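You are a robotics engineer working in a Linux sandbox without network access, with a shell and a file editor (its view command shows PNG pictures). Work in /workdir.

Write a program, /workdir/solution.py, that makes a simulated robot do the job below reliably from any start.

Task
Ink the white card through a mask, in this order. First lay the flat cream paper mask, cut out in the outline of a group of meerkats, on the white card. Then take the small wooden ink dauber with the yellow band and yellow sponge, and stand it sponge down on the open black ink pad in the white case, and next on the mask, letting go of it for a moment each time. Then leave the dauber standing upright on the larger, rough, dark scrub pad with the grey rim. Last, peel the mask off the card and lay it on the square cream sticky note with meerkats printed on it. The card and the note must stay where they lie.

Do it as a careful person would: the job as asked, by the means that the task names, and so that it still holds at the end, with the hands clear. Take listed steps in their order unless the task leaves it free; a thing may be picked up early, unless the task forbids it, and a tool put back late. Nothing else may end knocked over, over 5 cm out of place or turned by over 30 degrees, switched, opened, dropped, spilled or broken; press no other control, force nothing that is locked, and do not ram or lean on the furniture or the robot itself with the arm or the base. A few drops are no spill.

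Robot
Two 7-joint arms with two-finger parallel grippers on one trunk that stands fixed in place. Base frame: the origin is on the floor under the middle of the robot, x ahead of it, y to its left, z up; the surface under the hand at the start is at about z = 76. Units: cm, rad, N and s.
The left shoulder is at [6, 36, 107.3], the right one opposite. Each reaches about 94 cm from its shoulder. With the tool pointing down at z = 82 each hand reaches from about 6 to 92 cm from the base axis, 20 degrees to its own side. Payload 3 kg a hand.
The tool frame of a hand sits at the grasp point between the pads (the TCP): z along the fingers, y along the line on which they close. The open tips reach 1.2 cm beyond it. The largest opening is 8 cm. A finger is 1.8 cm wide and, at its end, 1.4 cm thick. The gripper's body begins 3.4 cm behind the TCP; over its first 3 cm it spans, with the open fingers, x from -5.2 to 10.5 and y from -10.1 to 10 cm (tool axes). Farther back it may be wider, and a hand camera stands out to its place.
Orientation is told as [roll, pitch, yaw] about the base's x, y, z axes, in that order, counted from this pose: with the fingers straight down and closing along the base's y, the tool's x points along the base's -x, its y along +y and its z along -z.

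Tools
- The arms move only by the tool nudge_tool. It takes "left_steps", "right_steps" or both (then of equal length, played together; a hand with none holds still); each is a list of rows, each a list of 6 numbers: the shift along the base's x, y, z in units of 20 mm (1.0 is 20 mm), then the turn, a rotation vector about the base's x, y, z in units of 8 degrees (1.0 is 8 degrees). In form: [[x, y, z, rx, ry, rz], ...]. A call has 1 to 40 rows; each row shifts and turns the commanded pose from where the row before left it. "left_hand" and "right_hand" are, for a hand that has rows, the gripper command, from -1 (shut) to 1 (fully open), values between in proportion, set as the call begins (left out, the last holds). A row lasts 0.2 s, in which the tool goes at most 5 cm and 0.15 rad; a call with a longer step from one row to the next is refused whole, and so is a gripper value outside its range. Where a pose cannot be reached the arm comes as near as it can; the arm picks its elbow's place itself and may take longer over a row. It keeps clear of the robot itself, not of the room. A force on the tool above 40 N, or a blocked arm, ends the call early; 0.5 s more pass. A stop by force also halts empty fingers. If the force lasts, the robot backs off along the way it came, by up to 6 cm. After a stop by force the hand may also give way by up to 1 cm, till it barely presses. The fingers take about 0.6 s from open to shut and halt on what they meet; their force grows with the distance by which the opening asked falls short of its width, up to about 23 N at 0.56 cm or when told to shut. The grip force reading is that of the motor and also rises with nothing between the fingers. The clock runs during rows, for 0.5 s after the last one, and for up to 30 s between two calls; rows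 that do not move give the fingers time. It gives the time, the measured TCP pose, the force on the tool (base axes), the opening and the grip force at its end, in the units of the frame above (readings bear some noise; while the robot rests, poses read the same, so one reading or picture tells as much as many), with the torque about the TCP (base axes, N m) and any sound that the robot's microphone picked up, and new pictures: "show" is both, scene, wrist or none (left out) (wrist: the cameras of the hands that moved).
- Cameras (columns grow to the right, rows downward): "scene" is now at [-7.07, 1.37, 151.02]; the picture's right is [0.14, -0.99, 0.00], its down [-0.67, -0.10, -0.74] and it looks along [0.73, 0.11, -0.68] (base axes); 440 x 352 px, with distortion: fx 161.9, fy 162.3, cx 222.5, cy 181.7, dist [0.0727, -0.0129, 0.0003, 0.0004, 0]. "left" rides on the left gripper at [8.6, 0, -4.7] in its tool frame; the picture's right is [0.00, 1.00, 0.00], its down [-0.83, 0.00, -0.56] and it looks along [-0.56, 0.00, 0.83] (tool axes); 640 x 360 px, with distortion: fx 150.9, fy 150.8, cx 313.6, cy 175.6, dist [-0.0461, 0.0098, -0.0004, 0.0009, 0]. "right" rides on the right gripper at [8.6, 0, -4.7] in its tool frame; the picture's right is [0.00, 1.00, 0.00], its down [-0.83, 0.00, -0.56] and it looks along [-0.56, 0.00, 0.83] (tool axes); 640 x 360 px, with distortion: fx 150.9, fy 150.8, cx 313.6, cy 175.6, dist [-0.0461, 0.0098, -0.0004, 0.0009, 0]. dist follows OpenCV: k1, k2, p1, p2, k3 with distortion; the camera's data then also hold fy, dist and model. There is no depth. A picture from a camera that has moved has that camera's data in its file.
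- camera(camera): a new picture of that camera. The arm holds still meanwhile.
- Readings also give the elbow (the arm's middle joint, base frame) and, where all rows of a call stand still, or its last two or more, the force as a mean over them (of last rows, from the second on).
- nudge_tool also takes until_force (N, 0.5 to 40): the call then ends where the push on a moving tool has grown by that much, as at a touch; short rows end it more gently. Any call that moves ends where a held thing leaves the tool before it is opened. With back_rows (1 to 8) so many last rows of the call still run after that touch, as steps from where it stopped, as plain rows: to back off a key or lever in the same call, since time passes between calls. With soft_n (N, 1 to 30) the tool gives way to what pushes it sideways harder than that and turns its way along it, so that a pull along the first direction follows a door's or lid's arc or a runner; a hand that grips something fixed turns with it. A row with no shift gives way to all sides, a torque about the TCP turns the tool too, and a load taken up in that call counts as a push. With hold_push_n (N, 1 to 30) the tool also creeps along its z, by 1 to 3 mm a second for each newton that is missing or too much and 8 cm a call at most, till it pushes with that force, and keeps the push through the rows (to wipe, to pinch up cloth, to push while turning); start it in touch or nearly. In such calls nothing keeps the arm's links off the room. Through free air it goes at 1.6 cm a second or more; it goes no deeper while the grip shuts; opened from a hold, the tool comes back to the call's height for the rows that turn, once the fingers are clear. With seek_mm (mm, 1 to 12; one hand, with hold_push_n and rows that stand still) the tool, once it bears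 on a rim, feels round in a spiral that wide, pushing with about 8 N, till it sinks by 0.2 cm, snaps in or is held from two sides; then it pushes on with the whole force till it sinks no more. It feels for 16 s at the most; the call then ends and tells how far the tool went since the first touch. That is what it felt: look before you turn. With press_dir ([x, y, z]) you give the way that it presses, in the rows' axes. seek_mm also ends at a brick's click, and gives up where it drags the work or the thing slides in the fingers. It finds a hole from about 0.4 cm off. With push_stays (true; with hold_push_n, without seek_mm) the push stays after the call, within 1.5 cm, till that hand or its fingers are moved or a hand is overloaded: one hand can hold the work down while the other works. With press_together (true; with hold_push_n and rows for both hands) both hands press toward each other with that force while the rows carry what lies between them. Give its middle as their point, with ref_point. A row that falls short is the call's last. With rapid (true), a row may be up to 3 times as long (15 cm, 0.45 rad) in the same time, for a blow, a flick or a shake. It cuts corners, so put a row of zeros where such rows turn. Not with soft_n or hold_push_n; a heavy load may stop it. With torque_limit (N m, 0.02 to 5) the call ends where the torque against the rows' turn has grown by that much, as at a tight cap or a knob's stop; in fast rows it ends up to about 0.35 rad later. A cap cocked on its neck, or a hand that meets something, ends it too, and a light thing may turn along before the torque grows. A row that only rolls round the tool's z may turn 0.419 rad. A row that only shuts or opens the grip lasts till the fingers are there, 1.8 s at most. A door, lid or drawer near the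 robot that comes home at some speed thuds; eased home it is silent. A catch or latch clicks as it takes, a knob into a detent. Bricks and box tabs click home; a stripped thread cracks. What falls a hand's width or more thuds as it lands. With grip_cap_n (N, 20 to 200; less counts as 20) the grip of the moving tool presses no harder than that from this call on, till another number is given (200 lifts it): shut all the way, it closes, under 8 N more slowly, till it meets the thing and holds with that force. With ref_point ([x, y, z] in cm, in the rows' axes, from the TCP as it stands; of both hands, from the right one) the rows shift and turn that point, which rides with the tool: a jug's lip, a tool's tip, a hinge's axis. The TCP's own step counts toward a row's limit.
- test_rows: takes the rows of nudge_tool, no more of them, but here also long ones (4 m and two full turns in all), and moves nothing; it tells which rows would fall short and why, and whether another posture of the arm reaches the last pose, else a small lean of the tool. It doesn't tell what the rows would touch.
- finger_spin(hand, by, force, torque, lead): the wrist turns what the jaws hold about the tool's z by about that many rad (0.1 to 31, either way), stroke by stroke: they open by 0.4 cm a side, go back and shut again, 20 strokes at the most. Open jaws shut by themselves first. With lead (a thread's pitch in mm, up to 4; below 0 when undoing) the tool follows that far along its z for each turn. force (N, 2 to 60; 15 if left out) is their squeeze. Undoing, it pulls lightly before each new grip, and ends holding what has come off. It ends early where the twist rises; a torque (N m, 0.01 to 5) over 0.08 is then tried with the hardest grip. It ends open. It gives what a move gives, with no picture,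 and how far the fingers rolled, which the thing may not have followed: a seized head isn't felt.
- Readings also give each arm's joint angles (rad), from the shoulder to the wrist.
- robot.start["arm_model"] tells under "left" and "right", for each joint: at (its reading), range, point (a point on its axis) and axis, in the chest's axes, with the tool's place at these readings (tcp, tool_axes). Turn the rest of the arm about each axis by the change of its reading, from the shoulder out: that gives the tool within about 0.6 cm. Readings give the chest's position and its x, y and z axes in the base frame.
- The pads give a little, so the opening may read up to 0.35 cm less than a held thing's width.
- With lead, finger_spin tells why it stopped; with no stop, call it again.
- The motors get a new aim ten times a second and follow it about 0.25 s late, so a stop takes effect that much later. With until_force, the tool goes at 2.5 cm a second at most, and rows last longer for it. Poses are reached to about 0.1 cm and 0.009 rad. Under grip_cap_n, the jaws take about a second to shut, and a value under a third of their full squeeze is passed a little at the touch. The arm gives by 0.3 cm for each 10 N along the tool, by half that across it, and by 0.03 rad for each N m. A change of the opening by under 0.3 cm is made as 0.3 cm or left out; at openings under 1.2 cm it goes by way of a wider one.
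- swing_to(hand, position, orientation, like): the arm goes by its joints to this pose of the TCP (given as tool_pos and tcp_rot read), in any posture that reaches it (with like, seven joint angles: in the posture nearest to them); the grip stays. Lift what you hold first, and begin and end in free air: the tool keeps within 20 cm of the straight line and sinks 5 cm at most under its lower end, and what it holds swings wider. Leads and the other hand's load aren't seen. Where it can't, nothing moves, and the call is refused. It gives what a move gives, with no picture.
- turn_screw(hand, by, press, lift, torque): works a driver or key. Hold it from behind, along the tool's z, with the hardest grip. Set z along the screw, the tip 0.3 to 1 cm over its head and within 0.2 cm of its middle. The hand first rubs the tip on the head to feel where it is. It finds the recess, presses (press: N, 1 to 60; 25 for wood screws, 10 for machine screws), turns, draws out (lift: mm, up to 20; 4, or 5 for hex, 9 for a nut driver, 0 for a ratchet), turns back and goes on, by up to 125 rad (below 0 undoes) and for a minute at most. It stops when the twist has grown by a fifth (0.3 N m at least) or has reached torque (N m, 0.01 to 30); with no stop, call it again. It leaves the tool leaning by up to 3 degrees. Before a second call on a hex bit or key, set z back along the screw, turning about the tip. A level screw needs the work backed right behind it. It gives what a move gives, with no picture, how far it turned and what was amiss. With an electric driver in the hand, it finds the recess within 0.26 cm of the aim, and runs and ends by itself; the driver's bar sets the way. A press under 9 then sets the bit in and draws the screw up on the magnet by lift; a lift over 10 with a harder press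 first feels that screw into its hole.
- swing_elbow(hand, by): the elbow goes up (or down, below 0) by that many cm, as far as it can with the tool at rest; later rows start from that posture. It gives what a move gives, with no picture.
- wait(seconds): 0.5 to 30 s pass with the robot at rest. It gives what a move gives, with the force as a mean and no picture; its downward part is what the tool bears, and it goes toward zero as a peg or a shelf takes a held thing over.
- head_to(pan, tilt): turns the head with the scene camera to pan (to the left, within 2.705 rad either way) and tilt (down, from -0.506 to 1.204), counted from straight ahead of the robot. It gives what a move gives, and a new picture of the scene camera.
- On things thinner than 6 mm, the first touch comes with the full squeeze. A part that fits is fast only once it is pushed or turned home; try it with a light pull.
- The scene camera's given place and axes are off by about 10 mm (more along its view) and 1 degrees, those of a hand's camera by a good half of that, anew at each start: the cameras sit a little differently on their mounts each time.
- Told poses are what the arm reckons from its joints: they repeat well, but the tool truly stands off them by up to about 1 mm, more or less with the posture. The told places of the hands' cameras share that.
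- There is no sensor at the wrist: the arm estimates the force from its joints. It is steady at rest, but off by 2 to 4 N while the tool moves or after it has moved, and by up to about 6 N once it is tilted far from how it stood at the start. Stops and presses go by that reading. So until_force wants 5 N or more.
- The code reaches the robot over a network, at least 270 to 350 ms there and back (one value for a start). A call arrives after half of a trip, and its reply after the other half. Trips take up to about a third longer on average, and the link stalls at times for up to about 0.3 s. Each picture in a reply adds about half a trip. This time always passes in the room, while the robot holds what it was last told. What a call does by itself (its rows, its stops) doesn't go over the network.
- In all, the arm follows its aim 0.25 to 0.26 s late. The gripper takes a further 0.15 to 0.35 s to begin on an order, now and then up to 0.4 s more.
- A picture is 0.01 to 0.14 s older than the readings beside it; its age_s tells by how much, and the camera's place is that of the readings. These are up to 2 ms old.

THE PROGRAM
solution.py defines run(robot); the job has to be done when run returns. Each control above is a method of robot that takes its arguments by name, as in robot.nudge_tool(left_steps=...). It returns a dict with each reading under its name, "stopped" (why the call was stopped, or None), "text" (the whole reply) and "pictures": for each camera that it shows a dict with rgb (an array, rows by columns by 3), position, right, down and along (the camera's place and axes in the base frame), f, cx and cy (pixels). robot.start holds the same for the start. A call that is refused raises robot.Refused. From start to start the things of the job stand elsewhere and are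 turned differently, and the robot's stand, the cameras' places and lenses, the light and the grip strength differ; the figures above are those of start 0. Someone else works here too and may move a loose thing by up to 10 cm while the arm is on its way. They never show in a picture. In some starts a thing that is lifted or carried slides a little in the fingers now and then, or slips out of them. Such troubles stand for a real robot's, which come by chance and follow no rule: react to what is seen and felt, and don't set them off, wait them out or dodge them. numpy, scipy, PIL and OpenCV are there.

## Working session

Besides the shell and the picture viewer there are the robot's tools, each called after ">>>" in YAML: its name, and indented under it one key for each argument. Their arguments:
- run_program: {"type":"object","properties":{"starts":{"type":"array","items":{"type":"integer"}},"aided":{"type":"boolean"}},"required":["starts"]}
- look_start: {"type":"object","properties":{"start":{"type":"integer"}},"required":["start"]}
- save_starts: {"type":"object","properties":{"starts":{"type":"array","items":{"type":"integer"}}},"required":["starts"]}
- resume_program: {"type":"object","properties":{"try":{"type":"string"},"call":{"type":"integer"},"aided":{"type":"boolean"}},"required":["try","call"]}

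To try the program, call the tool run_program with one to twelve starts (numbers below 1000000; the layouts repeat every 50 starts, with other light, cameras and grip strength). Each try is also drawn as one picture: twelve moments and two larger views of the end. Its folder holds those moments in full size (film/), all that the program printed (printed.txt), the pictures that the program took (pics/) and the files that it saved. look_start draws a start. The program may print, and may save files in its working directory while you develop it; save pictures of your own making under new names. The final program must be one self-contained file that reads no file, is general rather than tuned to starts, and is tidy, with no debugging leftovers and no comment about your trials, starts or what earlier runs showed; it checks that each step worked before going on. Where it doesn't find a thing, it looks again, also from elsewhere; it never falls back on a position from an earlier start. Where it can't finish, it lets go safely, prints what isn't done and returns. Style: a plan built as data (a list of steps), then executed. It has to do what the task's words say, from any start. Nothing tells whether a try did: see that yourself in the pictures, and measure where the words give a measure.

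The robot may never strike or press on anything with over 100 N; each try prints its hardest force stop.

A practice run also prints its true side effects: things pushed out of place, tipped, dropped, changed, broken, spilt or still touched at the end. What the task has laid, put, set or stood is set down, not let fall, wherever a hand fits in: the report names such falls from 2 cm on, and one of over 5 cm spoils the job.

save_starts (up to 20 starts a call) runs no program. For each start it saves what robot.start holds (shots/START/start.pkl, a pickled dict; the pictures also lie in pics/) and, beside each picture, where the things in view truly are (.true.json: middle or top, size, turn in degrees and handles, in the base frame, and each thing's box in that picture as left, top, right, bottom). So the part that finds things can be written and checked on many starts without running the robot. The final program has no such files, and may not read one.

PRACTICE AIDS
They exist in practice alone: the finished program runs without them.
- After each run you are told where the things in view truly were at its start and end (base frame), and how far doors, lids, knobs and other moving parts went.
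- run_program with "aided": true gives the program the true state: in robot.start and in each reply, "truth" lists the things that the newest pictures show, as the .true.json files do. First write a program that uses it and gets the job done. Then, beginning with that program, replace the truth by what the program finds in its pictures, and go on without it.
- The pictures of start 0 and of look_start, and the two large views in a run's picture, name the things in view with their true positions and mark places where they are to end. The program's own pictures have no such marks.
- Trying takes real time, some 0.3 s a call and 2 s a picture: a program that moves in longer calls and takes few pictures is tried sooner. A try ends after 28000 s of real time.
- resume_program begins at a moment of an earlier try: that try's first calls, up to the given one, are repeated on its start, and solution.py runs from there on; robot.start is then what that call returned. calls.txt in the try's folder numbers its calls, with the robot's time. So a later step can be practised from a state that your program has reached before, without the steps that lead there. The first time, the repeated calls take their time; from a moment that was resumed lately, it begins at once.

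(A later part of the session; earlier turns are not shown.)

```bash
cd /workdir/src; cat d_job.py
```

```text
# ---------------------------------------------------------------- the job

# Close looks at a thing: how far beyond it, to its side and above it the hand stands, and the
# camera's quarter turns inward.
FLAT_LOOKS = ((3, 0, 7.5, 1), (3, 0, 11.5, 1), (3, 3, 9, 1), (2, -3, 10, 1), (3, 0, 7.5, 1))
DAUBER_LOOKS = ((0, 0, 8.5, 1), (4, 2, 10, 1), (2, 0, 10, 0), (1, -3, 11, 1), (4, 3, 13, 0))
# Where a hand searches: x, y counted outward, z and the quarter turns.
OVERVIEW = ((62, 16, 100, 0), (38, 22, 100, 0), (34, -2, 98, 0), (31, 12, 102, 1), (35, 28, 102, 1),
            (36, 44, 100, 1), (50, 38, 100, 0), (74, 20, 96, 0), (60, -12, 98, 0))
LOW_SWEEP = tuple((x, y, 91, 1) for x in (62, 48, 74) for y in (4, 16, -10, 28))
SEARCH_SHIFTS = ((0, 0, 0), (5, -6, 0), (-3, -3, 3), (3, 0, 5))     # one for each new search
# Grips on an awkwardly fallen dauber: how far toward its upper end and to its side, the turn in
# degrees from closing across it, and the opening.
AWKWARD_GRIPS = ((1.7, 0, 0, 3.4), (0, 0, 90, 6.6), (-1.7, 0, 0, 3.4),
                 *((0, aside, skew, 6.6) for skew in (90, 70, 110) for aside in (0.6, -0.6)),
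                 *((along, aside, 0, 3.4) for along in (1.7, -1.7) for aside in (0.4, -0.4)))
# Tries at the mask: how much of its head has to be turned up, how far a fingertip bites in if it
# isn't, the fingertips' gap above the ground, and the least opening that shows a sound pinch.
MASK_GRIPS = ((0.25, 0.12, 0.17, 0.05), (0.7, 0.2, 0.17, 0.05), (0.7, 0.05, 0.1, 0.05),
              (0.9, 0.3, 0.17, 0.03), (0.9, 0.15, 0.03, 0.0))
LEAN = 0.35                     # toward the camera, as far as that still clears the low things
BACK_LEAN = -0.7                # the other way, for work that is close to the shoulder
HOLDING_LEAN = -0.83            # and as far as the table allows, to keep clear of the other hand

# A grip on the dauber: the hand's lean and its height above the sponge when the dauber stands,
# and how near the shoulder the arm can work with it. The waist holds more surely than the knob.
Grasp = collections.namedtuple("Grasp", "lean height nearest", defaults=[-math.inf])
STANDING_GRIPS = (Grasp(0.0, 2.85, CRAMPED), Grasp(-0.4, 2.9, 22.0), Grasp(BACK_LEAN, 4.0))


def mask_contrast(z):
    """The cream mask is bluer than the table's wood and less blue than paper."""
    return 0.2 if z < PAPER - 0.1 else -0.08


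class Job:
    def __init__(self, robot):
        self.hand, self.helper = Hand(robot, "right"), Hand(robot, "left")
        self.paper_cameras = ["right", "left"]
        self.grasp = self.view = None
        self.seen, self.first_seen, self.misses = {}, {}, collections.Counter()

    def use(self, side):
        """Work with this hand from now on, with the other out of its way."""
        if self.hand.side != side:
            self.hand, self.helper = self.helper, self.hand
        self.helper.park()
        if self.hand.mount is None:
            self.calibrate()

    def calibrate(self):
        """Find the camera's true mount from the fingertips, and the colour of the wood."""
        hand, mounts = self.hand, []
        for x, y, z in ((32, 12, 88), (38, 28, 88), (40, 0, 87), (38, 42, 90)):
            hand.travel(np.array([x, y * hand.outward, z]), facing(0))
            for opening in (8.0, 6.0, 4.0):
                hand.grip(opening)
                view = hand.look()
                mounts += [mount for mount in [find_mount(view)] if mount is not None]
            agreeing = [mount for mount in mounts
                        if np.linalg.norm((mount - np.median(mounts, 0))[:3]) < 0.15]
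            if len(agreeing) >= 3:
                hand.mount = np.mean(agreeing, 0)
                hand.wood = float(np.median(view.layers["yellow"][:130]))
                return
        raise Setback(f"the {hand.side} camera does not show its fingertips clearly")

    # ------------------------------------------------------------ finding things

    def lies_on(self, point, patch, margin):
        """Whether a point is at least `margin` inside a patch, as that was last seen."""
        inside = np.array(patch.size) / 2 - margin
        return patch.name in self.seen and all(abs(self.seen[patch.name].own(point)[:2]) < inside)

    def ground(self, point):
        """The height of what lies under a point."""
        return max((patch.z for patch in PATCHES.values()
                    if self.lies_on(point, patch, np.negative(patch.rim))), default=TABLE)

    def spot(self, name, view, around, radius):
        """The thing's place in this view, if it shows there well enough."""
        if name == MASK:
            places = [find_mask(view, z, mask_contrast(z), around, radius) for z in (TABLE, PAPER)]
            places, enough = [p for p in places if not self.lies_on(p.at, NOTE, 0)], 0.8
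        elif name == DAUBER:
            places, enough = [find_dauber(view, self.hand.wood, self.ground, around, radius)], 0.82
        else:
            places, enough = [find_patch(view, PATCHES[name], around, radius)], 0.47
        return max((p for p in places if p.score >= enough), key=score_of, default=None)

    def inspect(self, name, guess):
        """Look closely where the thing is thought to be, following it if it is near by."""
        hand = self.hand
        looks = list(DAUBER_LOOKS if name == DAUBER else FLAT_LOOKS)
        for _ in range(len(looks) + 2):
            beyond, aside, above, quarters = looks[0]
            stand = Place(guess.at, quarters * hand.yaw).point(beyond, aside * hand.outward, above)
            self.view = hand.look_from(stand, quarters * hand.yaw)
            place = self.spot(name, self.view, guess.at, 14)
            if place is None:
                looks.pop(0)
                if not looks:
                    break
            elif place.distance(guess) < 2.5:
                self.seen[name] = place
                return place
            guess = place or guess
        return None

    def guesses(self, name):
        """Places worth a close look: where the thing was last, then what a search turns up."""
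        hand = self.hand
        if name in self.seen:
            yield self.seen[name]
        for *stand, quarters in LOW_SWEEP if name in PAPERS else OVERVIEW:
            x, y, z = np.add(stand, SEARCH_SHIFTS[self.misses[name] % len(SEARCH_SHIFTS)])
            view = hand.look_from((x, y * hand.outward, z), quarters * hand.yaw)
            place = self.spot(name, view, hand.at, 1.2 * (z - TABLE) + 5)
            if place:
                yield place

    def search(self, name):
        return next(filter(None, (self.inspect(name, guess) for guess in self.guesses(name))), None)

    def search_paper(self, name):
        """White paper can dazzle a camera: the hand that fails at it gives way to the other."""
        worker = self.hand.side
        try:
            for side in tuple(self.paper_cameras):
                self.use(side)
                place = self.search(name)
                if place:
                    return place
                self.paper_cameras.reverse()
            return None
        finally:
            self.use(worker)

    def locate(self, name):
        place = self.search_paper(name) if name in PAPERS else self.search(name)
        if place is None:
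            self.misses[name] += 1
            raise Impasse(f"the {name} is not to be seen")
        self.first_seen.setdefault(name, place)
        return place

    # ------------------------------------------------------------ the dauber

    def in_the_way(self, place):
        """Whether the hand would hit a dauber at this place when it handles the mask."""
        x, y = self.seen[MASK].own(place.at)[:2]
        return -12.5 < x < 15 and -13.5 < y < 11.5

    def spare_spot(self):
        """A bare piece of table near the dauber, within easy reach and out of the way."""
        hand = self.hand
        spots = [Place(np.array([x, y * hand.outward, TABLE]))
                 for x in (32, 38, 44, 50) for y in range(-14, 41, 6)]
        for spot in sorted(spots, key=self.seen[DAUBER].distance):
            cramped = hand.bearing(spot.at)[0] < ROOMY + 3
            if cramped or self.in_the_way(spot) or self.ground(spot.at) > TABLE:
                continue
            view = hand.look_from(Place(spot.at, hand.yaw).point(3, 0, 11.5), hand.yaw)
            values, seen = view.sample("yellow", spot.point(*lattice(3.4, 3.4, 0.2)))
            if seen.all() and np.abs(ndimage.uniform_filter(values, 5) - hand.wood).max() < 0.09:
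                return spot
        raise Setback("there is no free spot for the dauber")

    def room_at(self, place):
        """A place's distance from the shoulder, less a margin."""
        return self.hand.bearing(place.at)[0] - 2.0

    def back_lean(self, dauber):
        """The lean with which the hand can get at a fallen dauber."""
        return BACK_LEAN if self.room_at(dauber) < CRAMPED else 0.0

    def hold(self, grasp):
        self.hand.load, self.grasp = DAUBER, grasp

    def set_down(self, foot, leeway=0.8, turned=0.0):
        """Press the dauber down firmly enough for ink to pass, and let go of it."""
        hand, grasp = self.hand, self.grasp
        hand.arrive(foot + (grasp.height + 1.6) * UP, turn(turned) @ hand.stance(foot, grasp.lean))
        hand.touch(1.6 + leeway)
        hand.press(10, 16)
        self.leave_dauber(foot)

    def leave_dauber(self, foot):
        """Ease off and let go; a jolt as the sponge springs back is no reason to hold on."""
        hand = self.hand
        with contextlib.suppress(Bump, Slip):
            hand.play([0.125 * UP] * 2)
        hand.release(hand.opening + 0.8, min(hand.opening + 3.2, 8.0))
        self.seen[DAUBER] = Place(foot)
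        hand.move(hand.at - 3.0 * hand.tool[:, 2], pace=1.0)
        hand.rise(foot[2] + 8.5)

    def straddle(self, point, tool, opening, short=1.1):
        """Lower the open fingers round a fallen dauber; tells whether they got down beside it."""
        hand = self.hand
        if not hand.travel(point + 4.4 * UP, tool, opening):
            return False
        hand.touch(point[2] + 3.6 - TABLE, ease=0.2)
        return hand.at[2] - FINGER_TIP - 0.2 < point[2] + short

    def aim_at(self, dauber, along, aside, skew, opening):
        """The point, the tool and the opening for one of the grips on a fallen dauber."""
        hand, lean = self.hand, self.back_lean(dauber)
        rising = dauber.reversed() if dauber.slope < 0 else dauber
        point = rising.along(along) + rising.point(0, aside) - rising.at
        easy = hand.yaw_of(hand.stance(point, lean))
        tool = facing(wrap(dauber.heading + math.radians(skew), easy, math.pi), lean)
        return point, tool, opening

    def obstruction(self, point, tool, opening):
        """How much of the open fingertips would come down on a pad that rises above the point."""
        x, y = (offsets.ravel() for offsets in lattice(1.2, 0.9, 0.3))
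        frame = Place(point, self.hand.yaw_of(tool))
        tips = np.vstack([frame.point(x, y + side * (opening / 2 + 0.7)) for side in (-1, 1)])
        return sum(self.ground(tip) > point[2] + 0.7 for tip in tips)

    def free_dauber(self):
        """Lay a dauber that has fallen awkwardly on the bare table, pointing a handy way."""
        hand, spot, untried = self.hand, self.spare_spot(), list(AWKWARD_GRIPS)
        for short in (1.1, 1.1, 1.1, 1.1, 3.0, 3.0):
            dauber = self.locate(DAUBER)
            if not dauber.fallen:
                return
            grip = min(untried, key=lambda grip: self.obstruction(*self.aim_at(dauber, *grip)))
            untried.remove(grip)
            point, tool, opening = self.aim_at(dauber, *grip)
            if not self.straddle(point, tool, opening, short):
                continue
            hand.clasp(opening - 0.8)
            if hand.opening > 0.9:
                lean = self.back_lean(dauber)
                self.hold(Grasp(lean, hand.at[2] - dauber.at[2]))
                swing = hand.yaw_of(hand.stance(spot.at, lean)) - hand.yaw_of(tool)
                handy = hand.may_lean(Place(spot.at, dauber.heading + swing))
                self.set_down(spot.at, turned=0.0 if handy else math.pi)
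                return
        raise Impasse("the fingers do not get round the dauber")

    def take_fallen_dauber(self, dauber):
        """Grip the band from a lean; the sponge's end, should that be met instead, is thicker."""
        hand = self.hand
        if abs(dauber.slope) > 0.15 or not hand.may_lean(dauber):
            return False
        for way in (dauber, dauber.reversed()):
            band = way.along(DAUBER_BAND - DAUBER_MIDDLE + 0.25)
            if not self.straddle(band, facing(way.heading + math.pi, LEAN), 3.6):
                break
            hand.clasp(2.6)
            if 1.4 < hand.opening < 1.93:
                self.hold(Grasp(LEAN - math.pi / 2, DAUBER_BAND + 0.3))
                return True
            hand.grip(3.6)
        return False

    def take_standing_dauber(self, dauber, goal):
        """Use the most upright grip for which the arm has room, both here and at the goal."""
        hand, room = self.hand, min(self.room_at(dauber), self.room_at(goal))
        grasp = next(grasp for grasp in STANDING_GRIPS if grasp.nearest <= room)
        point, tool = dauber.along(grasp.height), hand.stance(dauber.at, grasp.lean)
        hand.arrive(np.append(point[:2], dauber.at[2] + 7.0), tool, 5.0)
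        hand.grip(5.0)
        hand.feel_toward(point)
        height = hand.at[2] - dauber.at[2]
        if height < DAUBER_BAND + 0.2:
            hand.clasp(2.6)
        if not 1.0 < hand.opening < 2.4:
            hand.grip(5.0)
            raise Setback("the fingers missed the dauber")
        self.hold(grasp._replace(height=height))

    def take_dauber(self, goal):
        """Grip the dauber in such a way that it can be stood at the goal."""
        for _ in range(3):
            dauber = self.locate(DAUBER)
            if not dauber.fallen:
                self.take_standing_dauber(dauber, goal)
            elif not self.take_fallen_dauber(dauber):
                self.free_dauber()
            if self.hand.load:
                return
        raise Setback("the fingers do not get hold of the fallen dauber")

    def stand_dauber(self, target):
        """Stand the dauber on a thing, let go of it and see that it stands there."""
        goal = self.spare_spot() if target == SPARE_SPOT else self.locate(target)
        self.take_dauber(goal)
        if target != SPARE_SPOT:
            goal = self.locate(target)
        foot = self.hand.within_reach(goal.point(*INK_SPOT) if target == MASK else goal.at)
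        if self.hand.bearing(foot)[0] < self.grasp.nearest:
            raise Setback(f"the {target} is now too near the shoulder for this grip")
        with self.card_held_down(goal):
            self.set_down(foot, turned=goal.heading if target == MASK else 0.0)
        if not self.stands_on(target):
            raise Setback(f"the dauber does not stand on the {target}")

    def stands_on(self, target):
        """Whether the dauber is seen upright, and well within the mask or pad that it is put on."""
        dauber = self.locate(DAUBER)
        if dauber.fallen or dauber.slope > 0.2:
            return False
        if target == MASK:
            mask = fit_mask(self.view, mask_contrast(PAPER), self.seen[MASK])
            return mask.score > 0.65 and math.dist(mask.own(dauber.at)[:2], INK_SPOT) < 1.1
        if target in PATCHES:
            self.locate(target)
            return self.lies_on(dauber.at, PATCHES[target], 1.5)
        return True

    def keep_dauber_on(self, pad):
        if not self.stands_on(pad):
            self.stand_dauber(pad)

    # ------------------------------------------------------------ the mask

    @staticmethod
    def across(heading, dip=0.0):
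        """The tool with its fingers closing along a heading; `dip` lowers the finger ahead."""
        dipped = Rotation.from_rotvec(dip * turn(heading)[:, 1]).as_matrix()
        return dipped @ facing(heading + math.pi / 2)

    def hover(self, mask):
        """The mask's exact place and its head's reach, from between the open fingers."""
        hand, contrast = self.hand, mask_contrast(mask.at[2])
        hand.move(mask.point(0.75, HEAD_Y, 4.0), self.across(mask.heading), 4.8, pace=1.5)
        view = hand.look()
        exact = fit_mask(view, contrast, mask)
        if exact.score < 0.8 or exact.distance(mask) > 1.5:
            raise Setback("the mask is not where it was seen")
        self.seen[MASK] = exact
        return exact, head_reach(view, contrast, exact)

    def raise_tab(self, mask, fold):
        """Catch the head's edge with the far fingertip, and sweep it up and back from `fold` on."""
        hand = self.hand
        start = mask.point(HEAD_TIP + 0.4 - hand.opening / 2, HEAD_Y, FINGER_TIP + 0.55)
        hand.move(start, self.across(mask.heading, 0.008), pace=1.0, within=0.15)
        hand.touch(1.5, pace=CARD_PACE if mask.at[2] > TABLE else TOUCH_PACE)
        run_up = mask.own(hand.at)[0] + hand.opening / 2 - fold
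        sweep = [(-run_up / 4, 0, 0)] * 4 + [(-0.08, 0, 0.05)] * 2 + [(-0.07, 0, 0.07)] * 4
        floor = hand.at[2]
        hand.play(np.array(sweep) @ turn(mask.heading).T)
        hand.play(np.array([(0.15, 0, 0)] * 2 + [(0, 0, 0.5)] * 2) @ turn(mask.heading).T)
        return floor

    def pinch_tab(self, mask, reach, height, least):
        """Pinch the tab by its faces; lets go again if the fingers have only nipped its tip."""
        hand, tool = self.hand, self.across(mask.heading)
        tab = mask.point(reach - 0.1, HEAD_Y)
        hand.move(np.append(tab[:2], height + 1.0), tool, opening=1.4, pace=1.0)
        hand.grip(1.4)
        hand.move(np.append(tab[:2], height), tool, pace=0.3, within=0.09)
        hand.grip(0.9)
        hand.grip(0.5, 0.0, 0.0, force=20)
        if hand.opening >= least:
            return True
        hand.grip(0.4, 1.4)
        hand.move(hand.at + UP, pace=0.5)
        return False

    def peel(self, mask):
        """Peel the mask back over its base; tells whether it is gone from where it lay."""
        hand = self.hand
        hand.load = MASK
        pull = [(-0.07, 0, 0.1)] * 6 + [(-0.2, 0, 0.27)] * 12 + [(-0.1, 0, 0.3)] * 8
        hand.play(np.array(pull) @ turn(mask.heading).T)
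        if fit_mask(hand.look(), mask_contrast(mask.at[2]), mask).score >= 0.75:
            hand.load = None
        return hand.load == MASK

    def room_to_hold(self, mask):
        """Whether the hands keep clear of each other with one at the card's edge, one at a mask."""
        card = self.seen[CARD.name]
        askew = abs(wrap(mask.heading - card.heading))
        return CARD_EDGE[1] - card.own(mask.at)[1] - HAND_HALF_WIDTH * askew > 7.4

    @contextlib.contextmanager
    def card_held_down(self, work):
        """The card slides at a touch: for work on it, the other hand leans far back and presses
        its edge down with both fingers. That leaves room to work, but none for a close look."""
        if not (self.lies_on(work.at, CARD, 0) and self.room_to_hold(work)):
            yield
            return
        hand, helper, card = self.hand, self.helper, self.seen[CARD.name]
        aside = card.point(-3, 9 * hand.outward, 8.5)
        hand.travel(aside, hand.tool)
        try:
            tool = facing(card.heading - helper.yaw, HOLDING_LEAN)
            helper.arrive(card.point(*CARD_EDGE, 2.8), tool, 6.4)
            helper.move(card.point(*CARD_EDGE, 2.0), tool, pace=0.2, within=0.15)
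            helper.touch(1.3, pace=CARD_PACE)
            helper.press(10, 8, stays=True)
            yield
        finally:
            try:
                hand.rise(CRUISE - 1)
                hand.move(aside, pace=2.0, within=1.0)
            finally:
                helper.park()

    def take_mask(self):
        hand, mask = self.hand, self.locate(MASK)
        floor = mask.at[2] + FINGER_TIP + 0.05
        with self.card_held_down(mask):
            hand.travel(mask.point(0.75, HEAD_Y, 4.0), self.across(mask.heading), 4.8)
            for tab, bite, gap, least in MASK_GRIPS:
                mask, reach = self.hover(mask)
                if HEAD_TIP - reach < tab:
                    floor = self.raise_tab(mask, min(HEAD_TIP - bite, reach + 0.08))
                    mask, reach = self.hover(mask)
                if HEAD_TIP - reach < 0.25:
                    continue
                if self.pinch_tab(mask, reach, floor + gap, least) and self.peel(mask):
                    return
        raise Impasse("the mask does not come up")

    def put_mask(self, goal):
        """Set the hanging mask's base down and swing the tab about it to just over the paper."""
        hand = self.hand
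        angles, lengths = np.radians(np.linspace(53, 7.5, 13)), np.linspace(3.28, 3.48, 13)
        arc = goal.point(MASK_BASE + lengths * np.cos(angles), HEAD_Y,
                         FINGER_TIP + lengths * np.sin(angles))
        hand.arrive(arc[0] + 1.5 * UP, self.across(goal.heading))
        hand.move(arc[0], pace=0.4, within=0.25)
        hand.play(np.diff(arc, axis=0))
        hand.release(0.4, 1.0, 3.0)
        self.seen[MASK] = goal

    def make_room(self):
        """Stand the dauber aside if it is in the way at the mask."""
        self.locate(MASK)
        if self.in_the_way(self.locate(DAUBER)):
            self.stand_dauber(SPARE_SPOT)

    def mask_to_card(self):
        self.locate(CARD.name)
        self.take_mask()
        card = self.locate(CARD.name)
        goal = Place(card.point(*CARD_SPOT), card.heading)
        with self.card_held_down(goal):
            self.put_mask(goal)
        if not self.lies_on(self.locate(MASK).at, CARD, 3.0):
            raise Setback("the mask does not lie on the card")

    def ink_mask(self):
        """Take the dauber straight from the ink pad to the mask, which has to lie on the card."""
        self.keep_dauber_on(INK_PAD.name)
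        self.locate(CARD.name)
        if not self.lies_on(self.locate(MASK).at, CARD, 2.0):
            self.mask_to_card()
        self.stand_dauber(MASK)

    def mask_to_note(self):
        """The mask is the note's own colour, so it is its blot of ink that shows it there."""
        note = self.locate(NOTE.name)
        bare = shading(self.view, Place(note.point(NOTE_FLAT, 0), note.heading))
        self.locate(CARD.name)
        self.take_mask()
        note = self.locate(NOTE.name)
        goal = Place(note.point(NOTE_FLAT, 0), note.heading)
        self.put_mask(goal)
        self.locate(NOTE.name)
        if (shading(self.view, goal) - bare).max() < 0.1:
            raise Setback("the mask does not lie on the note")

    def check_papers(self):
        """See that the card and the note lie where they were first seen."""
        for name in PAPERS:
            shift = self.locate(name).distance(self.first_seen[name])
            if shift > 2.0:
                raise Setback(f"the {name} has shifted by {shift:.1f} cm")

    def let_go(self):
        """Put back what the hand still holds, or else put it straight down; then raise the hand."""
        hand = self.hand
        if hand.load == MASK:
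            self.put_mask(self.seen[MASK])
        elif hand.load == DAUBER:
            try:
                self.set_down(self.seen[DAUBER].at, leeway=3.0)
            except Refusal:
                hand.touch(hand.at[2] - TABLE)
                self.leave_dauber(np.append(hand.at[:2], TABLE))
        hand.rise(CRUISE + 3)


@dataclass(frozen=True)
class Step:
    text: str
    side: str
    action: object
    arguments: tuple = ()
    patience: int = 20


PLAN = [
    Step("make room round the mask", "right", Job.make_room),
    Step("lay the mask on the card", "right", Job.mask_to_card),
    Step("stand the dauber on the ink pad", "right", Job.stand_dauber, (INK_PAD.name,)),
    Step("stand the dauber on the mask", "right", Job.ink_mask),
    Step("leave the dauber on the scrub pad", "left", Job.stand_dauber, (SCRUB_PAD.name,)),
    Step("lay the mask on the sticky note", "right", Job.mask_to_note),
    Step("see that the card and the note have stayed", "right", Job.check_papers, patience=2),
    Step("see that the dauber still stands", "left", Job.keep_dauber_on, (SCRUB_PAD.name,)),
]


def carry_out(job, step):
    patience = step.patience
    while patience > 0:
        try:
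            job.let_go()
            job.use(step.side)
            step.action(job, *step.arguments)
            return True
        except Setback as setback:
            print(f"{step.text}: {setback}")
            patience -= setback.cost
            if isinstance(setback, Slip):
                job.seen[setback.thing] = Place(setback.point)
    with contextlib.suppress(Setback):
        job.let_go()
    return False


def run(robot):
    job = Job(robot)
    for number, step in enumerate(PLAN):
        if not carry_out(job, step):
            print("Not done:", "; ".join(left.text for left in PLAN[number:]))
            break
    for hand in (job.hand, job.helper):
        with contextlib.suppress(Setback):
            hand.park()
```

```bash
cd /workdir; cat src/a_head.py; cat src/y_lean.py; tail -30 runs/113_start133/log.txt | cut -c1-250; tail -25 runs/113_start133/calls.txt | cut -c1-300
```

```text
"""Ink a card through a paper mask with a two-armed robot.

Lengths are in cm, angles in rad, all in the robot's base frame. Things are found with the hand
cameras, whose mounts are first corrected against the fingertips. The mask is handled by its
faces only: a fingertip turns up the tall meerkat's head, and that tab is pinched.
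"""
import collections
import contextlib
import itertools
import math
from dataclasses import dataclass, replace

import cv2
import numpy as np
from scipy import ndimage, optimize
from scipy.spatial.transform import Rotation

TABLE = 76.0
PAPER = TABLE + 0.33            # top of the card and the note, which lie on the grid pad
FINGER_TIP = 1.18               # how far the fingertips reach beyond the tool's centre point
HAND_HALF_WIDTH = 10.0
CRUISE = TABLE + 8.2            # hand height at which even a held thing clears the others
# Distances from the shoulder's axis with the fingers down: the least, an easy one, the most.
CRAMPED, ROOMY, REACH = 31.0, 35.0, 79.0
TOUCH_PACE, CARD_PACE = 0.125, 0.02     # cm a row; a finger that lands faster kicks the card
UP = np.array([0.0, 0.0, 1.0])
FINGERS_DOWN = np.diag([-1.0, 1.0, -1.0])

# The mask's outline about its middle; x runs from the straight base to the tall meerkat's head.
MASK_OUTLINE = np.array([
    (-1.4, -3.38), (-0.9, -3.33), (-0.39, -2.82), (0.6, -2.61), (0.78, -2.4), (0.81, -1.95),
    (0.63, -1.8), (0.24, -1.95), (-0.57, -1.83), (-0.6, -1.44), (-0.21, -1.0), (0.51, -0.87),
    (1.29, -1.14), (1.68, -0.84), (2.04, -0.84), (2.55, -1.05), (2.8, -0.45), (2.67, -0.09),
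    (2.4, -0.14), (1.41, 0.09), (1.23, 0.27), (1.23, 0.84), (0.72, 0.84), (0.42, 1.02),
    (0.27, 1.32), (0.24, 1.8), (0.57, 2.28), (0.45, 2.97), (0.21, 3.03), (-0.15, 2.61),
    (-0.48, 2.55), (-0.66, 3.09), (-0.96, 3.39), (-1.4, 3.34)])
MASK_BASE, HEAD_TIP, HEAD_Y = -1.4, 2.75, -0.5
INK_SPOT = (-0.3, -0.35)        # on the mask, with the sponge's rim reaching through to the card
CARD_SPOT = (-0.7, -2.35)       # on the card, leaving the other hand room to hold its edge
CARD_EDGE = (0.0, 6.05)
NOTE_FLAT = -1.1                # the middle of the note's flat part; its far end curls up

# The dauber from its sponge up: height, radius and yellowness.
DAUBER_PROFILE = np.array([
    (0.0, 0.9, 1.0), (0.1, 0.97, 1.0), (0.62, 0.97, 1.0), (0.68, 1.02, 0.5), (1.1, 1.0, 0.5),
    (1.6, 0.6, 0.5), (2.8, 0.58, 0.5), (3.95, 0.87, 0.5), (4.0, 0.89, 1.0), (4.6, 0.86, 1.0),
    (4.65, 0.8, 0.5), (5.0, 0.45, 0.5)])
DAUBER_MIDDLE, DAUBER_BAND, DAUBER_RADIUS = 2.5, 4.3, 0.95


@dataclass(frozen=True)
class Patch:
    """A rectangle that stands out from its surroundings in one layer of a picture."""
    name: str
    size: tuple
    z: float
    layer: str
    contrast: float
    rim: tuple = (0.5, 0.5)     # how far the whole thing reaches beyond the rectangle


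CARD = Patch("white card", (10.2, 12.7), PAPER, "light", 0.045)
NOTE = Patch("sticky note", (7.6, 7.6), PAPER, "blue", -0.055)
INK_PAD = Patch("ink pad", (9.0, 6.5), TABLE + 2.6, "light", -1.0, (0.7, 1.3))
SCRUB_PAD = Patch("scrub pad", (14.0, 9.5), TABLE + 1.4, "light", -0.8)
PATCHES = {patch.name: patch for patch in (CARD, NOTE, INK_PAD, SCRUB_PAD)}
PAPERS = (CARD.name, NOTE.name)
MASK, DAUBER, SPARE_SPOT = "mask", "dauber", "spare spot"


class Setback(Exception):
    """An attempt did not work out; the step may be tried again, at a cost in patience."""
    cost = 1


class Impasse(Setback):
    """A whole search, or a whole series of grips, has come to nothing."""
    cost = 4


class Bump(Setback):
    """A move was stopped by force, which must not happen over and over."""
    cost = 4


class Refusal(Setback):
    """The robot would not, or could not, make a move."""


class Slip(Setback):
    """What a hand held has left its fingers, about over `point`."""

    def __init__(self, thing, point):
        super().__init__(f"the {thing} slipped out of the fingers")
        self.thing, self.point = thing, point


def turn(angle):
    return Rotation.from_euler("z", angle).as_matrix()


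def wrap(angle, middle=0.0, period=2 * math.pi):
    return (angle - middle + period / 2) % period - period / 2 + middle


@dataclass
class Place:
    """Where a thing lies or stands, and how well the picture bore that out."""
    at: np.ndarray
    heading: float = 0.0
    score: float = 1.0
    fallen: bool = False
    slope: float = 0.0          # how far a dauber is off lying level, or off standing upright

    def point(self, x, y, z=0.0):
        """Base-frame points from coordinates in the thing's own frame."""
        return self.at + np.stack(np.broadcast_arrays(x, y, z), -1) @ turn(self.heading).T

    def along(self, length):
        """The point that far up a dauber from its foot or, if fallen, from under its middle."""
        rise = self.slope if self.fallen else math.pi / 2 - self.slope
        return self.point(length * math.cos(rise), 0, length * math.sin(rise))

    def reversed(self):
        return replace(self, heading=self.heading + math.pi, slope=-self.slope)

    def own(self, point):
        return (np.asarray(point) - self.at) @ turn(self.heading)

    def distance(self, other):
        return float(np.linalg.norm(self.at[:2] - other.at[:2]))



def _cycle(job, lean, h):
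    global STANDING_GRIPS
    hand = job.hand
    keep = STANDING_GRIPS
    d = job.locate(DAUBER)
    if d.fallen:
        job.stand_dauber(SPARE_SPOT); d = job.locate(DAUBER)
    STANDING_GRIPS = (Grasp(lean, h),)
    try: job.take_standing_dauber(d, d)
    finally: STANDING_GRIPS = keep
    w0 = hand.opening
    try:
        hand.look_from((45, -15, 85), hand.yaw)
        t = _truth['yellow ink dauber'].get('tilt')
        job.set_down(d.at)
    except Slip as s:
        L('@@ lean %.2f SLIP w%.2f' % (lean, w0)); job.seen[DAUBER] = Place(s.point); return
    d2 = job.locate(DAUBER)
    L('@@ lean %.2f w %.2f tilt %s' % (lean, w0, t), 'FELL' if d2.fallen else 'ok', f2(d2.at - d.at, 1))
PLAN[:] = [Step('mask', 'right', lambda j: j.locate(MASK))] + [Step('go', 'right', _cycle, a, patience=4) for a in [(-0.2, 2.85)] * 6 + [(-0.3, 2.85)] * 2 + [(-0.7, 4.0)] * 2]
  .59 t137 r2 [43.97,-31.10,87.53] [-0.002,0.001,1.574] F[-0,2,-0] w0.00 g26 q[0.2,-0.1,-0.1,2.8,-0.0,0.4,-1.4] e[12,-36,140]  
  .60 t138 r1 [43.94,-31.08,87.54] [0.000,0.001,1.574] F[0,1,0] w0.00 g27 q[0.2,-0.1,-0.1,2.8,-0.0,0.4,-1.4] e[12,-36,140]  
  .61 t140 r2 [42.17,-29.49,84.48] [-0.002,0.001,1.574] F[-1,2,0] w0.00 g26 q[0.3,-0.0,-0.1,2.8,-0.0,0.3,-1.4] e[14,-35,139]  
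  .62 t141 r1 [42.18,-29.47,84.47] [0.000,0.001,1.574] F[-0,2,0] w0.00 g27 q[0.3,-0.0,-0.1,2.8,-0.0,0.3,-1.4] e[14,-35,139]  
#62 spot dauber [42.15,-29.50,76.00] 200.0 s0.97 FALLEN T[42.1,-29.5,77.0] tilt 92
  .63 t143 r2 [43.98,-31.01,87.57] [0.000,0.000,1.566] F[0,0,-1] w0.00 g27 q[0.2,-0.1,-0.1,2.8,-0.0,0.4,-1.4] e[12,-36,140]  
  .64 t144 r1 [43.97,-31.00,87.54] [0.000,0.002,1.566] F[0,0,-1] w0.00 g27 q[0.2,-0.1,-0.1,2.8,-0.0,0.4,-1.4] e[12,-36,139]  
  .65 t146 r2 [42.20,-29.51,84.46] [0.001,-0.005,1.571] F[-1,2,0] w0.00 g26 q[0.3,-0.0,-0.1,2.8,0.0,0.3,-1.4] e[14,-35,139]  
  .66 t147 r1 [42.19,-29.51,84.47] [0.000,-0.003,1.571] F[-1,2,0] w0.00 g26 q[0.3,-0.0,-0.1,2.8,0.0,0.3,-1.4] e[14,-35,139]  
#66 spot dauber [42.14,-29.51,76.00] 200.0 s0.97 FALLEN T[42.1,-29.5,77.0] tilt 92
  .67 t150 r10 [40.57,-30.04,84.23] [-0.002,-0.005,0.349] F[0,2,0] w3.40 g0 q[0.2,-0.0,-0.1,2.9,-0.0,0.3,-0.2] e[13,-35,139]  
  .68 t152 r3 [40.53,-30.12,80.33] [0.000,0.003,0.353] F[-1,2,2] w3.40 g0 q[0.2,0.1,-0.0,2.9,0.0,0.2,-0.2] e[18,-34,138]  
  .69 t158 r31 [40.61,-30.12,77.25] [0.000,0.003,0.353] F[-1,0,2] w3.40 g0 q[0.2,0.3,-0.0,2.8,0.1,0.1,-0.2] e[22,-33,136] STOP stopped in row 29 (right hand): the force on the tool changed by as much as was asked; the commanded pose now lies on the r
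  .70 t160 r2 [40.59,-30.17,77.41] [0.000,0.003,0.353] F[-1,1,0] w3.40 g0 q[0.2,0.2,-0.0,2.8,0.1,0.1,-0.2] e[21,-33,136]  
#70 straddle True 1.41
  .71 t162 r4 [40.60,-30.16,77.42] [0.000,0.003,0.353] F[-1,0,0] w2.58 g0 q[0.2,0.2,-0.0,2.8,0.1,0.1,-0.2] e[21,-33,136]  
  .72 t164 r4 [40.59,-30.16,77.42] [0.000,0.003,0.353] F[-1,0,0] w1.67 g34 q[0.2,0.2,-0.0,2.8,0.1,0.1,-0.2] e[21,-33,136]  
  .73 t166 r5 [40.53,-30.13,84.22] [0.000,0.003,0.353] F[-0,1,-1] w1.67 g34 q[0.2,-0.0,-0.1,2.9,-0.0,0.3,-0.2] e[13,-35,139]  
  .74 t169 r10 [44.09,-34.07,84.18] [0.002,-0.001,1.564] F[-2,1,0] w1.67 g34 q[0.2,0.0,-0.1,2.8,0.0,0.3,-1.5] e[15,-35,139]  
  .75 t170 r4 [44.00,-33.98,79.07] [0.000,-0.002,1.573] F[0,1,-2] w1.67 g34 q[0.1,0.2,-0.1,2.8,0.1,0.2,-1.6] e[21,-34,136]  
  .76 t174 r22 [44.03,-33.98,77.37] [0.000,-0.002,1.573] F[-1,-0,-0] w1.67 g34 q[0.1,0.3,-0.0,2.7,0.1,0.1,-1.6] e[23,-34,135] STOP stopped in row 16 (right hand): the force on the tool changed by as much as was asked; the commanded pose now lies on t
  .77 t178 r16 [44.09,-33.98,77.32] [-0.004,0.000,1.573] F[-2,-0,11] w1.67 g34 q[0.1,0.3,-0.0,2.7,0.1,0.1,-1.6] e[23,-34,135]  
  .78 t180 r2 [44.07,-33.99,77.32] [-0.002,-0.002,1.573] F[0,0,3] w1.67 g34 q[0.1,0.3,-0.0,2.7,0.1,0.1,-1.6] e[23,-34,135]  
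  .79 t182 r4 [43.97,-33.97,77.25] [-0.002,0.000,1.573] F[-0,0,2] w2.45 g0 q[0.1,0.3,-0.0,2.7,0.1,0.1,-1.6] e[23,-34,135]  
  .80 t183 r4 [43.96,-33.96,77.26] [0.000,0.000,1.573] F[0,0,0] w4.86 g0 q[0.1,0.3,-0.0,2.7,0.1,0.1,-1.6] e[23,-34,135] STOP stopped in row 1 (right hand): the force on the tool passed its limit at 40 N (the readings are from after the stop); the com
!! go: the right hand was stopped in row 1 (right hand): the force on the tool passed its limit at 40 N (the readings are from after the stop); the commanded pose is now the measured one
  .81 t185 r7 [43.93,-33.94,87.23] [-0.002,-0.002,1.573] F[-0,1,-0] w4.86 g0 q[0.2,-0.1,-0.1,2.8,-0.0,0.4,-1.5] e[12,-36,139]  
    T[46.4,-15.0,76.0][45.0,-11.6,76.0,45.0,-18.4,76.0,48.9,-16.2,76.0,49.1,-15.1,76.0]76.0 T[60.9,-9.5,76.3][55.8,-3.1,76.3,55.8,-15.8 T[44.0,-32.3,77.0] tilt 92 blot -1.00
!! Not done: go; go; go; go; go; go; go; go; go
  .82 t189 r13 [42.04,-38.02,99.92] [0.002,-0.002,0.000] F[-1,2,-2] w4.86 g0 q[-0.1,-0.5,0.1,2.8,0.0,0.9,-0.1] e[-1,-35,139]  
58 135.3 s nudge_tool
59 137.3 s nudge_tool
60 138.3 s nudge_tool
61 139.8 s nudge_tool
62 140.9 s nudge_tool
63 143.0 s nudge_tool
64 144.1 s nudge_tool
65 145.8 s nudge_tool
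66 146.8 s nudge_tool
67 150.4 s nudge_tool
68 151.8 s nudge_tool
69 158.5 s nudge_tool
70 159.8 s nudge_tool
71 161.8 s nudge_tool
72 163.9 s nudge_tool
73 165.8 s nudge_tool
74 168.7 s nudge_tool
75 170.3 s nudge_tool
76 174.4 s nudge_tool
77 178.4 s nudge_tool
78 179.7 s nudge_tool
79 181.6 s nudge_tool
80 183.1 s nudge_tool
81 185.4 s nudge_tool
82 188.8 s nudge_tool
```

```bash
cd /workdir; cat src/z_dev.py; tail -20 runs/113_start131/log.txt | cut -c1-250; tail -15 runs/113_start131/calls.txt | cut -c1-300; ls runs/113_start133
```

```text
# ---- development wrapper
import pickle, builtins, time
_log = open('log.txt', 'w'); _truth = {}; _rec = []; _n = [0]
def L(*a): _log.write(' '.join(str(x) for x in a) + '\n'); _log.flush()
def print(*a): L('!!', *a); builtins.print(*a)
def f2(v, d=2): return '[' + ','.join('%.*f' % (d, x) for x in np.ravel(v)) + ']'
_NM = {'mask': 'flat meerkat mask', 'white card': 'white stamped card', 'sticky note': 'stamped sticky note', 'dauber': 'yellow ink dauber', 'ink pad': 'black ink pad', 'scrub pad': 'stamp scrub pad'}
def TT(name):
    t = _truth.get(_NM[name])
    if not t: return ''
    if 'own_corners' in t: return 'T' + f2(t['centre'], 1) + f2(t['own_corners'], 1) + str(t['top_z'])
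    return 'T' + f2(t['centre'], 1) + ' tilt ' + str(t.get('tilt'))
class _Robot:
    def __init__(s, r): s.r = r; s.start = r.start; s.Refused = r.Refused; s.note(r.start)
    def note(s, x):
        t = x.get('truth')
        if t:
            for y in (t.get('things', t) if isinstance(t, dict) else t): _truth[y['name']] = y
    def __getattr__(s, name):
        def call(**kw):
            try: x = getattr(s.r, name)(**kw)
            except s.Refused as e: L('!! REFUSED', name, str(e)[:300]); raise
            _n[0] += 1; s.note(x)
            if name in ('nudge_tool', 'swing_to'):
                h = kw.get('hand') or ('left' if 'left_steps' in kw else 'right')
                L('  .%d t%.0f %s%s' % (_n[0], x['clock'], h[0], len(kw[h + '_steps']) if name == 'nudge_tool' else 'SWING'), f2(x[h + '_tool_pos']), f2(x[h + '_tcp_rot'], 3), 'F' + f2(x[h + '_contact_force'], 0), 'w%.2f g%.0f' % (x[h + '_gripper_width'], x[h + '_gripper_force']), 'q' + f2(x[h + '_joint angles'], 1), 'e' + f2(x[h + '_elbow'], 0), ('STOP ' + x['stopped']) if x['stopped'] else '', ('SOUND ' + str(x['sound'])) if x.get('sound') else '')
            return x
        return call
def _wrap(cls, name, say):
    f = getattr(cls, name)
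    def g(s, *a, **k):
        r = f(s, *a, **k); say(s, a, r); return r
    setattr(cls, name, g)
def _look(s, a, v):
    _rec.append(dict(n=_n[0], cam=s.side, pic=v.picture, tcp=v.tcp, tool=v.tool, w=v.opening, mount=s.mount, wood=s.wood, truth={k: _truth.get(n) for k, n in _NM.items()}))
_wrap(Hand, 'look', _look)
def _P(p): return 'none' if p is None else '%s %.1f s%.2f%s' % (f2(p.at), math.degrees(p.heading), p.score, ' FALLEN' if p.fallen else '')
_wrap(Job, 'spot', lambda s, a, r: L('#%d spot' % _n[0], a[0], _P(r), TT(a[0])[:18] if a[0] != 'dauber' else TT(a[0])))
_wrap(Job, 'hover', lambda s, a, r: L('#%d hover' % _n[0], _P(r[0]), 'reach %.2f' % r[1], TT('mask')))
_wrap(Job, 'calibrate', lambda s, a, r: L('#%d calib' % _n[0], f2(s.hand.mount), 'wood %.2f' % s.hand.wood))
_wrap(Job, 'take_mask', lambda s, a, r: L('#%d took' % _n[0], f2(s.hand.at), 'w%.2f' % s.hand.opening, TT('mask')))
_wrap(Job, 'raise_tab', lambda s, a, r: L('#%d tab' % _n[0], a[1], r))
_wrap(Job, 'pinch_tab', lambda s, a, r: L('#%d pinch' % _n[0], r, 'w%.2f' % s.hand.opening))
_wrap(Job, 'straddle', lambda s, a, r: L('#%d straddle' % _n[0], r, '%.2f' % (s.hand.at[2] - a[0][2])))
_wrap(Job, 'take_dauber', lambda s, a, r: L('#%d gripped' % _n[0], 'w%.2f' % s.hand.opening))
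_sh = []; _shading = shading
def shading(*a): _sh.append(_shading(*a)); return _sh[-1]
_carry = carry_out
def carry_out(job, step):
    L('== %d' % _n[0], step.text); r = _carry(job, step); L('   ', TT('mask'), TT('white card')[:43], TT('dauber'), 'blot %.2f' % ((_sh[-1] - _sh[-2]).max() if len(_sh) > 1 else -1)); return r
_run = run
def run(robot):
    try: _run(_Robot(robot))
    finally: pickle.dump(_rec, open('rec.pkl', 'wb'))
  .257 t604 r13 [44.11,-15.05,84.23] [-0.003,0.705,-1.574] F[1,-2,-3] w4.97 g0 q[0.5,0.2,-0.1,2.6,1.5,0.7,0.6] e[18,-30,137]  
  .258 t606 r2 [44.22,-15.00,82.89] [0.000,0.695,-1.569] F[2,-1,-2] w4.97 g0 q[0.5,0.2,-0.1,2.6,1.5,0.7,0.6] e[19,-30,137]  
  .259 t607 r4 [44.23,-15.00,82.91] [0.000,0.695,-1.567] F[1,-1,-2] w4.97 g0 q[0.5,0.2,-0.1,2.6,1.5,0.7,0.6] e[19,-30,137]  
  .260 t610 r10 [44.25,-15.01,80.03] [0.000,0.695,-1.569] F[2,-1,-2] w4.97 g0 q[0.6,0.3,-0.2,2.5,1.6,0.7,0.5] e[21,-28,135]  
  .261 t612 r4 [44.24,-15.01,80.03] [0.000,0.695,-1.569] F[2,-1,-2] w2.59 g0 q[0.6,0.3,-0.2,2.5,1.6,0.7,0.5] e[21,-28,135]  
  .262 t614 r4 [44.24,-15.01,80.03] [0.000,0.695,-1.567] F[2,-1,-2] w1.73 g27 q[0.6,0.3,-0.2,2.5,1.6,0.7,0.5] e[21,-28,135]  
  .263 t616 r3 [44.20,-14.97,84.19] [0.000,0.695,-1.569] F[2,-2,-3] w1.73 g27 q[0.6,0.2,-0.2,2.6,1.5,0.7,0.6] e[18,-30,137]  
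  .264 t619 r13 [44.60,-14.99,84.66] [0.002,-0.003,-0.001] F[1,-1,-2] w1.73 g27 q[0.8,0.1,-0.3,2.6,0.1,0.4,0.4] e[16,-29,137]  
  .265 t623 r13 [45.08,-14.98,85.03] [-0.005,0.004,1.571] F[2,-1,-4] w1.73 g27 q[0.6,0.1,-0.1,2.6,0.0,0.4,-1.1] e[17,-30,138]  
  .266 t624 r1 [45.07,-14.99,85.02] [-0.005,0.003,1.578] F[2,-1,-4] w1.73 g28 q[0.6,0.1,-0.1,2.6,0.0,0.4,-1.1] e[17,-30,138]  
  .267 t627 r13 [44.57,-15.00,84.56] [-0.001,-0.004,0.005] F[2,-2,-2] w0.76 g0 q[0.8,0.1,-0.3,2.6,0.1,0.4,0.4] e[16,-29,137]  
@@ lean -0.70 SLIP w1.73
    T[41.4,5.0,76.0][40.0,8.4,76.0,40.0,1.6,76.0,43.9,3.8,76.0,44.1,4.9,76.0]76.0 T[55.9,10.5,76.3][50.8,16.9,76.3,50.8,4.2,7 T[44.5,-14.8,79.7] tilt 18 blot -1.00
== 267 go
  .268 t628 r2 [44.58,-15.00,84.72] [-0.002,-0.003,0.007] F[1,-2,-2] w0.00 g21 q[0.8,0.1,-0.3,2.6,0.1,0.4,0.4] e[16,-29,138] STOP stopped in row 1 (right hand): the held thing left the tool; the commanded pose is now the measured one 
!! go: the right hand was stopped in row 1 (right hand): the held thing left the tool; the commanded pose is now the measured one
  .269 t629 r2 [44.58,-14.99,87.12] [-0.002,-0.003,0.007] F[1,-1,-3] w0.00 g21 q[0.8,0.1,-0.3,2.6,0.0,0.5,0.5] e[15,-31,138]  
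    T[41.4,5.0,76.0][40.0,8.4,76.0,40.0,1.6,76.0,43.9,3.8,76.0,44.1,4.9,76.0]76.0 T[55.9,10.5,76.3][50.8,16.9,76.3,50.8,4.2,7 T[40.1,-14.0,77.0] tilt 92 blot -1.00
!! Not done: go
  .270 t632 r7 [41.94,-38.01,100.09] [0.004,0.000,0.000] F[1,-0,-3] w0.00 g22 q[0.4,-0.6,-0.5,2.7,-0.3,0.9,0.2] e[-2,-44,138]  
256 601.0 s nudge_tool
257 604.4 s nudge_tool
258 605.7 s nudge_tool
259 607.4 s nudge_tool
260 610.2 s nudge_tool
261 612.3 s nudge_tool
262 614.2 s nudge_tool
263 615.7 s nudge_tool
264 619.2 s nudge_tool
265 622.6 s nudge_tool
266 623.7 s nudge_tool
267 627.3 s nudge_tool
268 628.1 s nudge_tool
269 629.4 s nudge_tool
270 631.7 s nudge_tool
calls.txt
film
film.png
log.txt
pics
printed.txt
rec.pkl
solution.py
```

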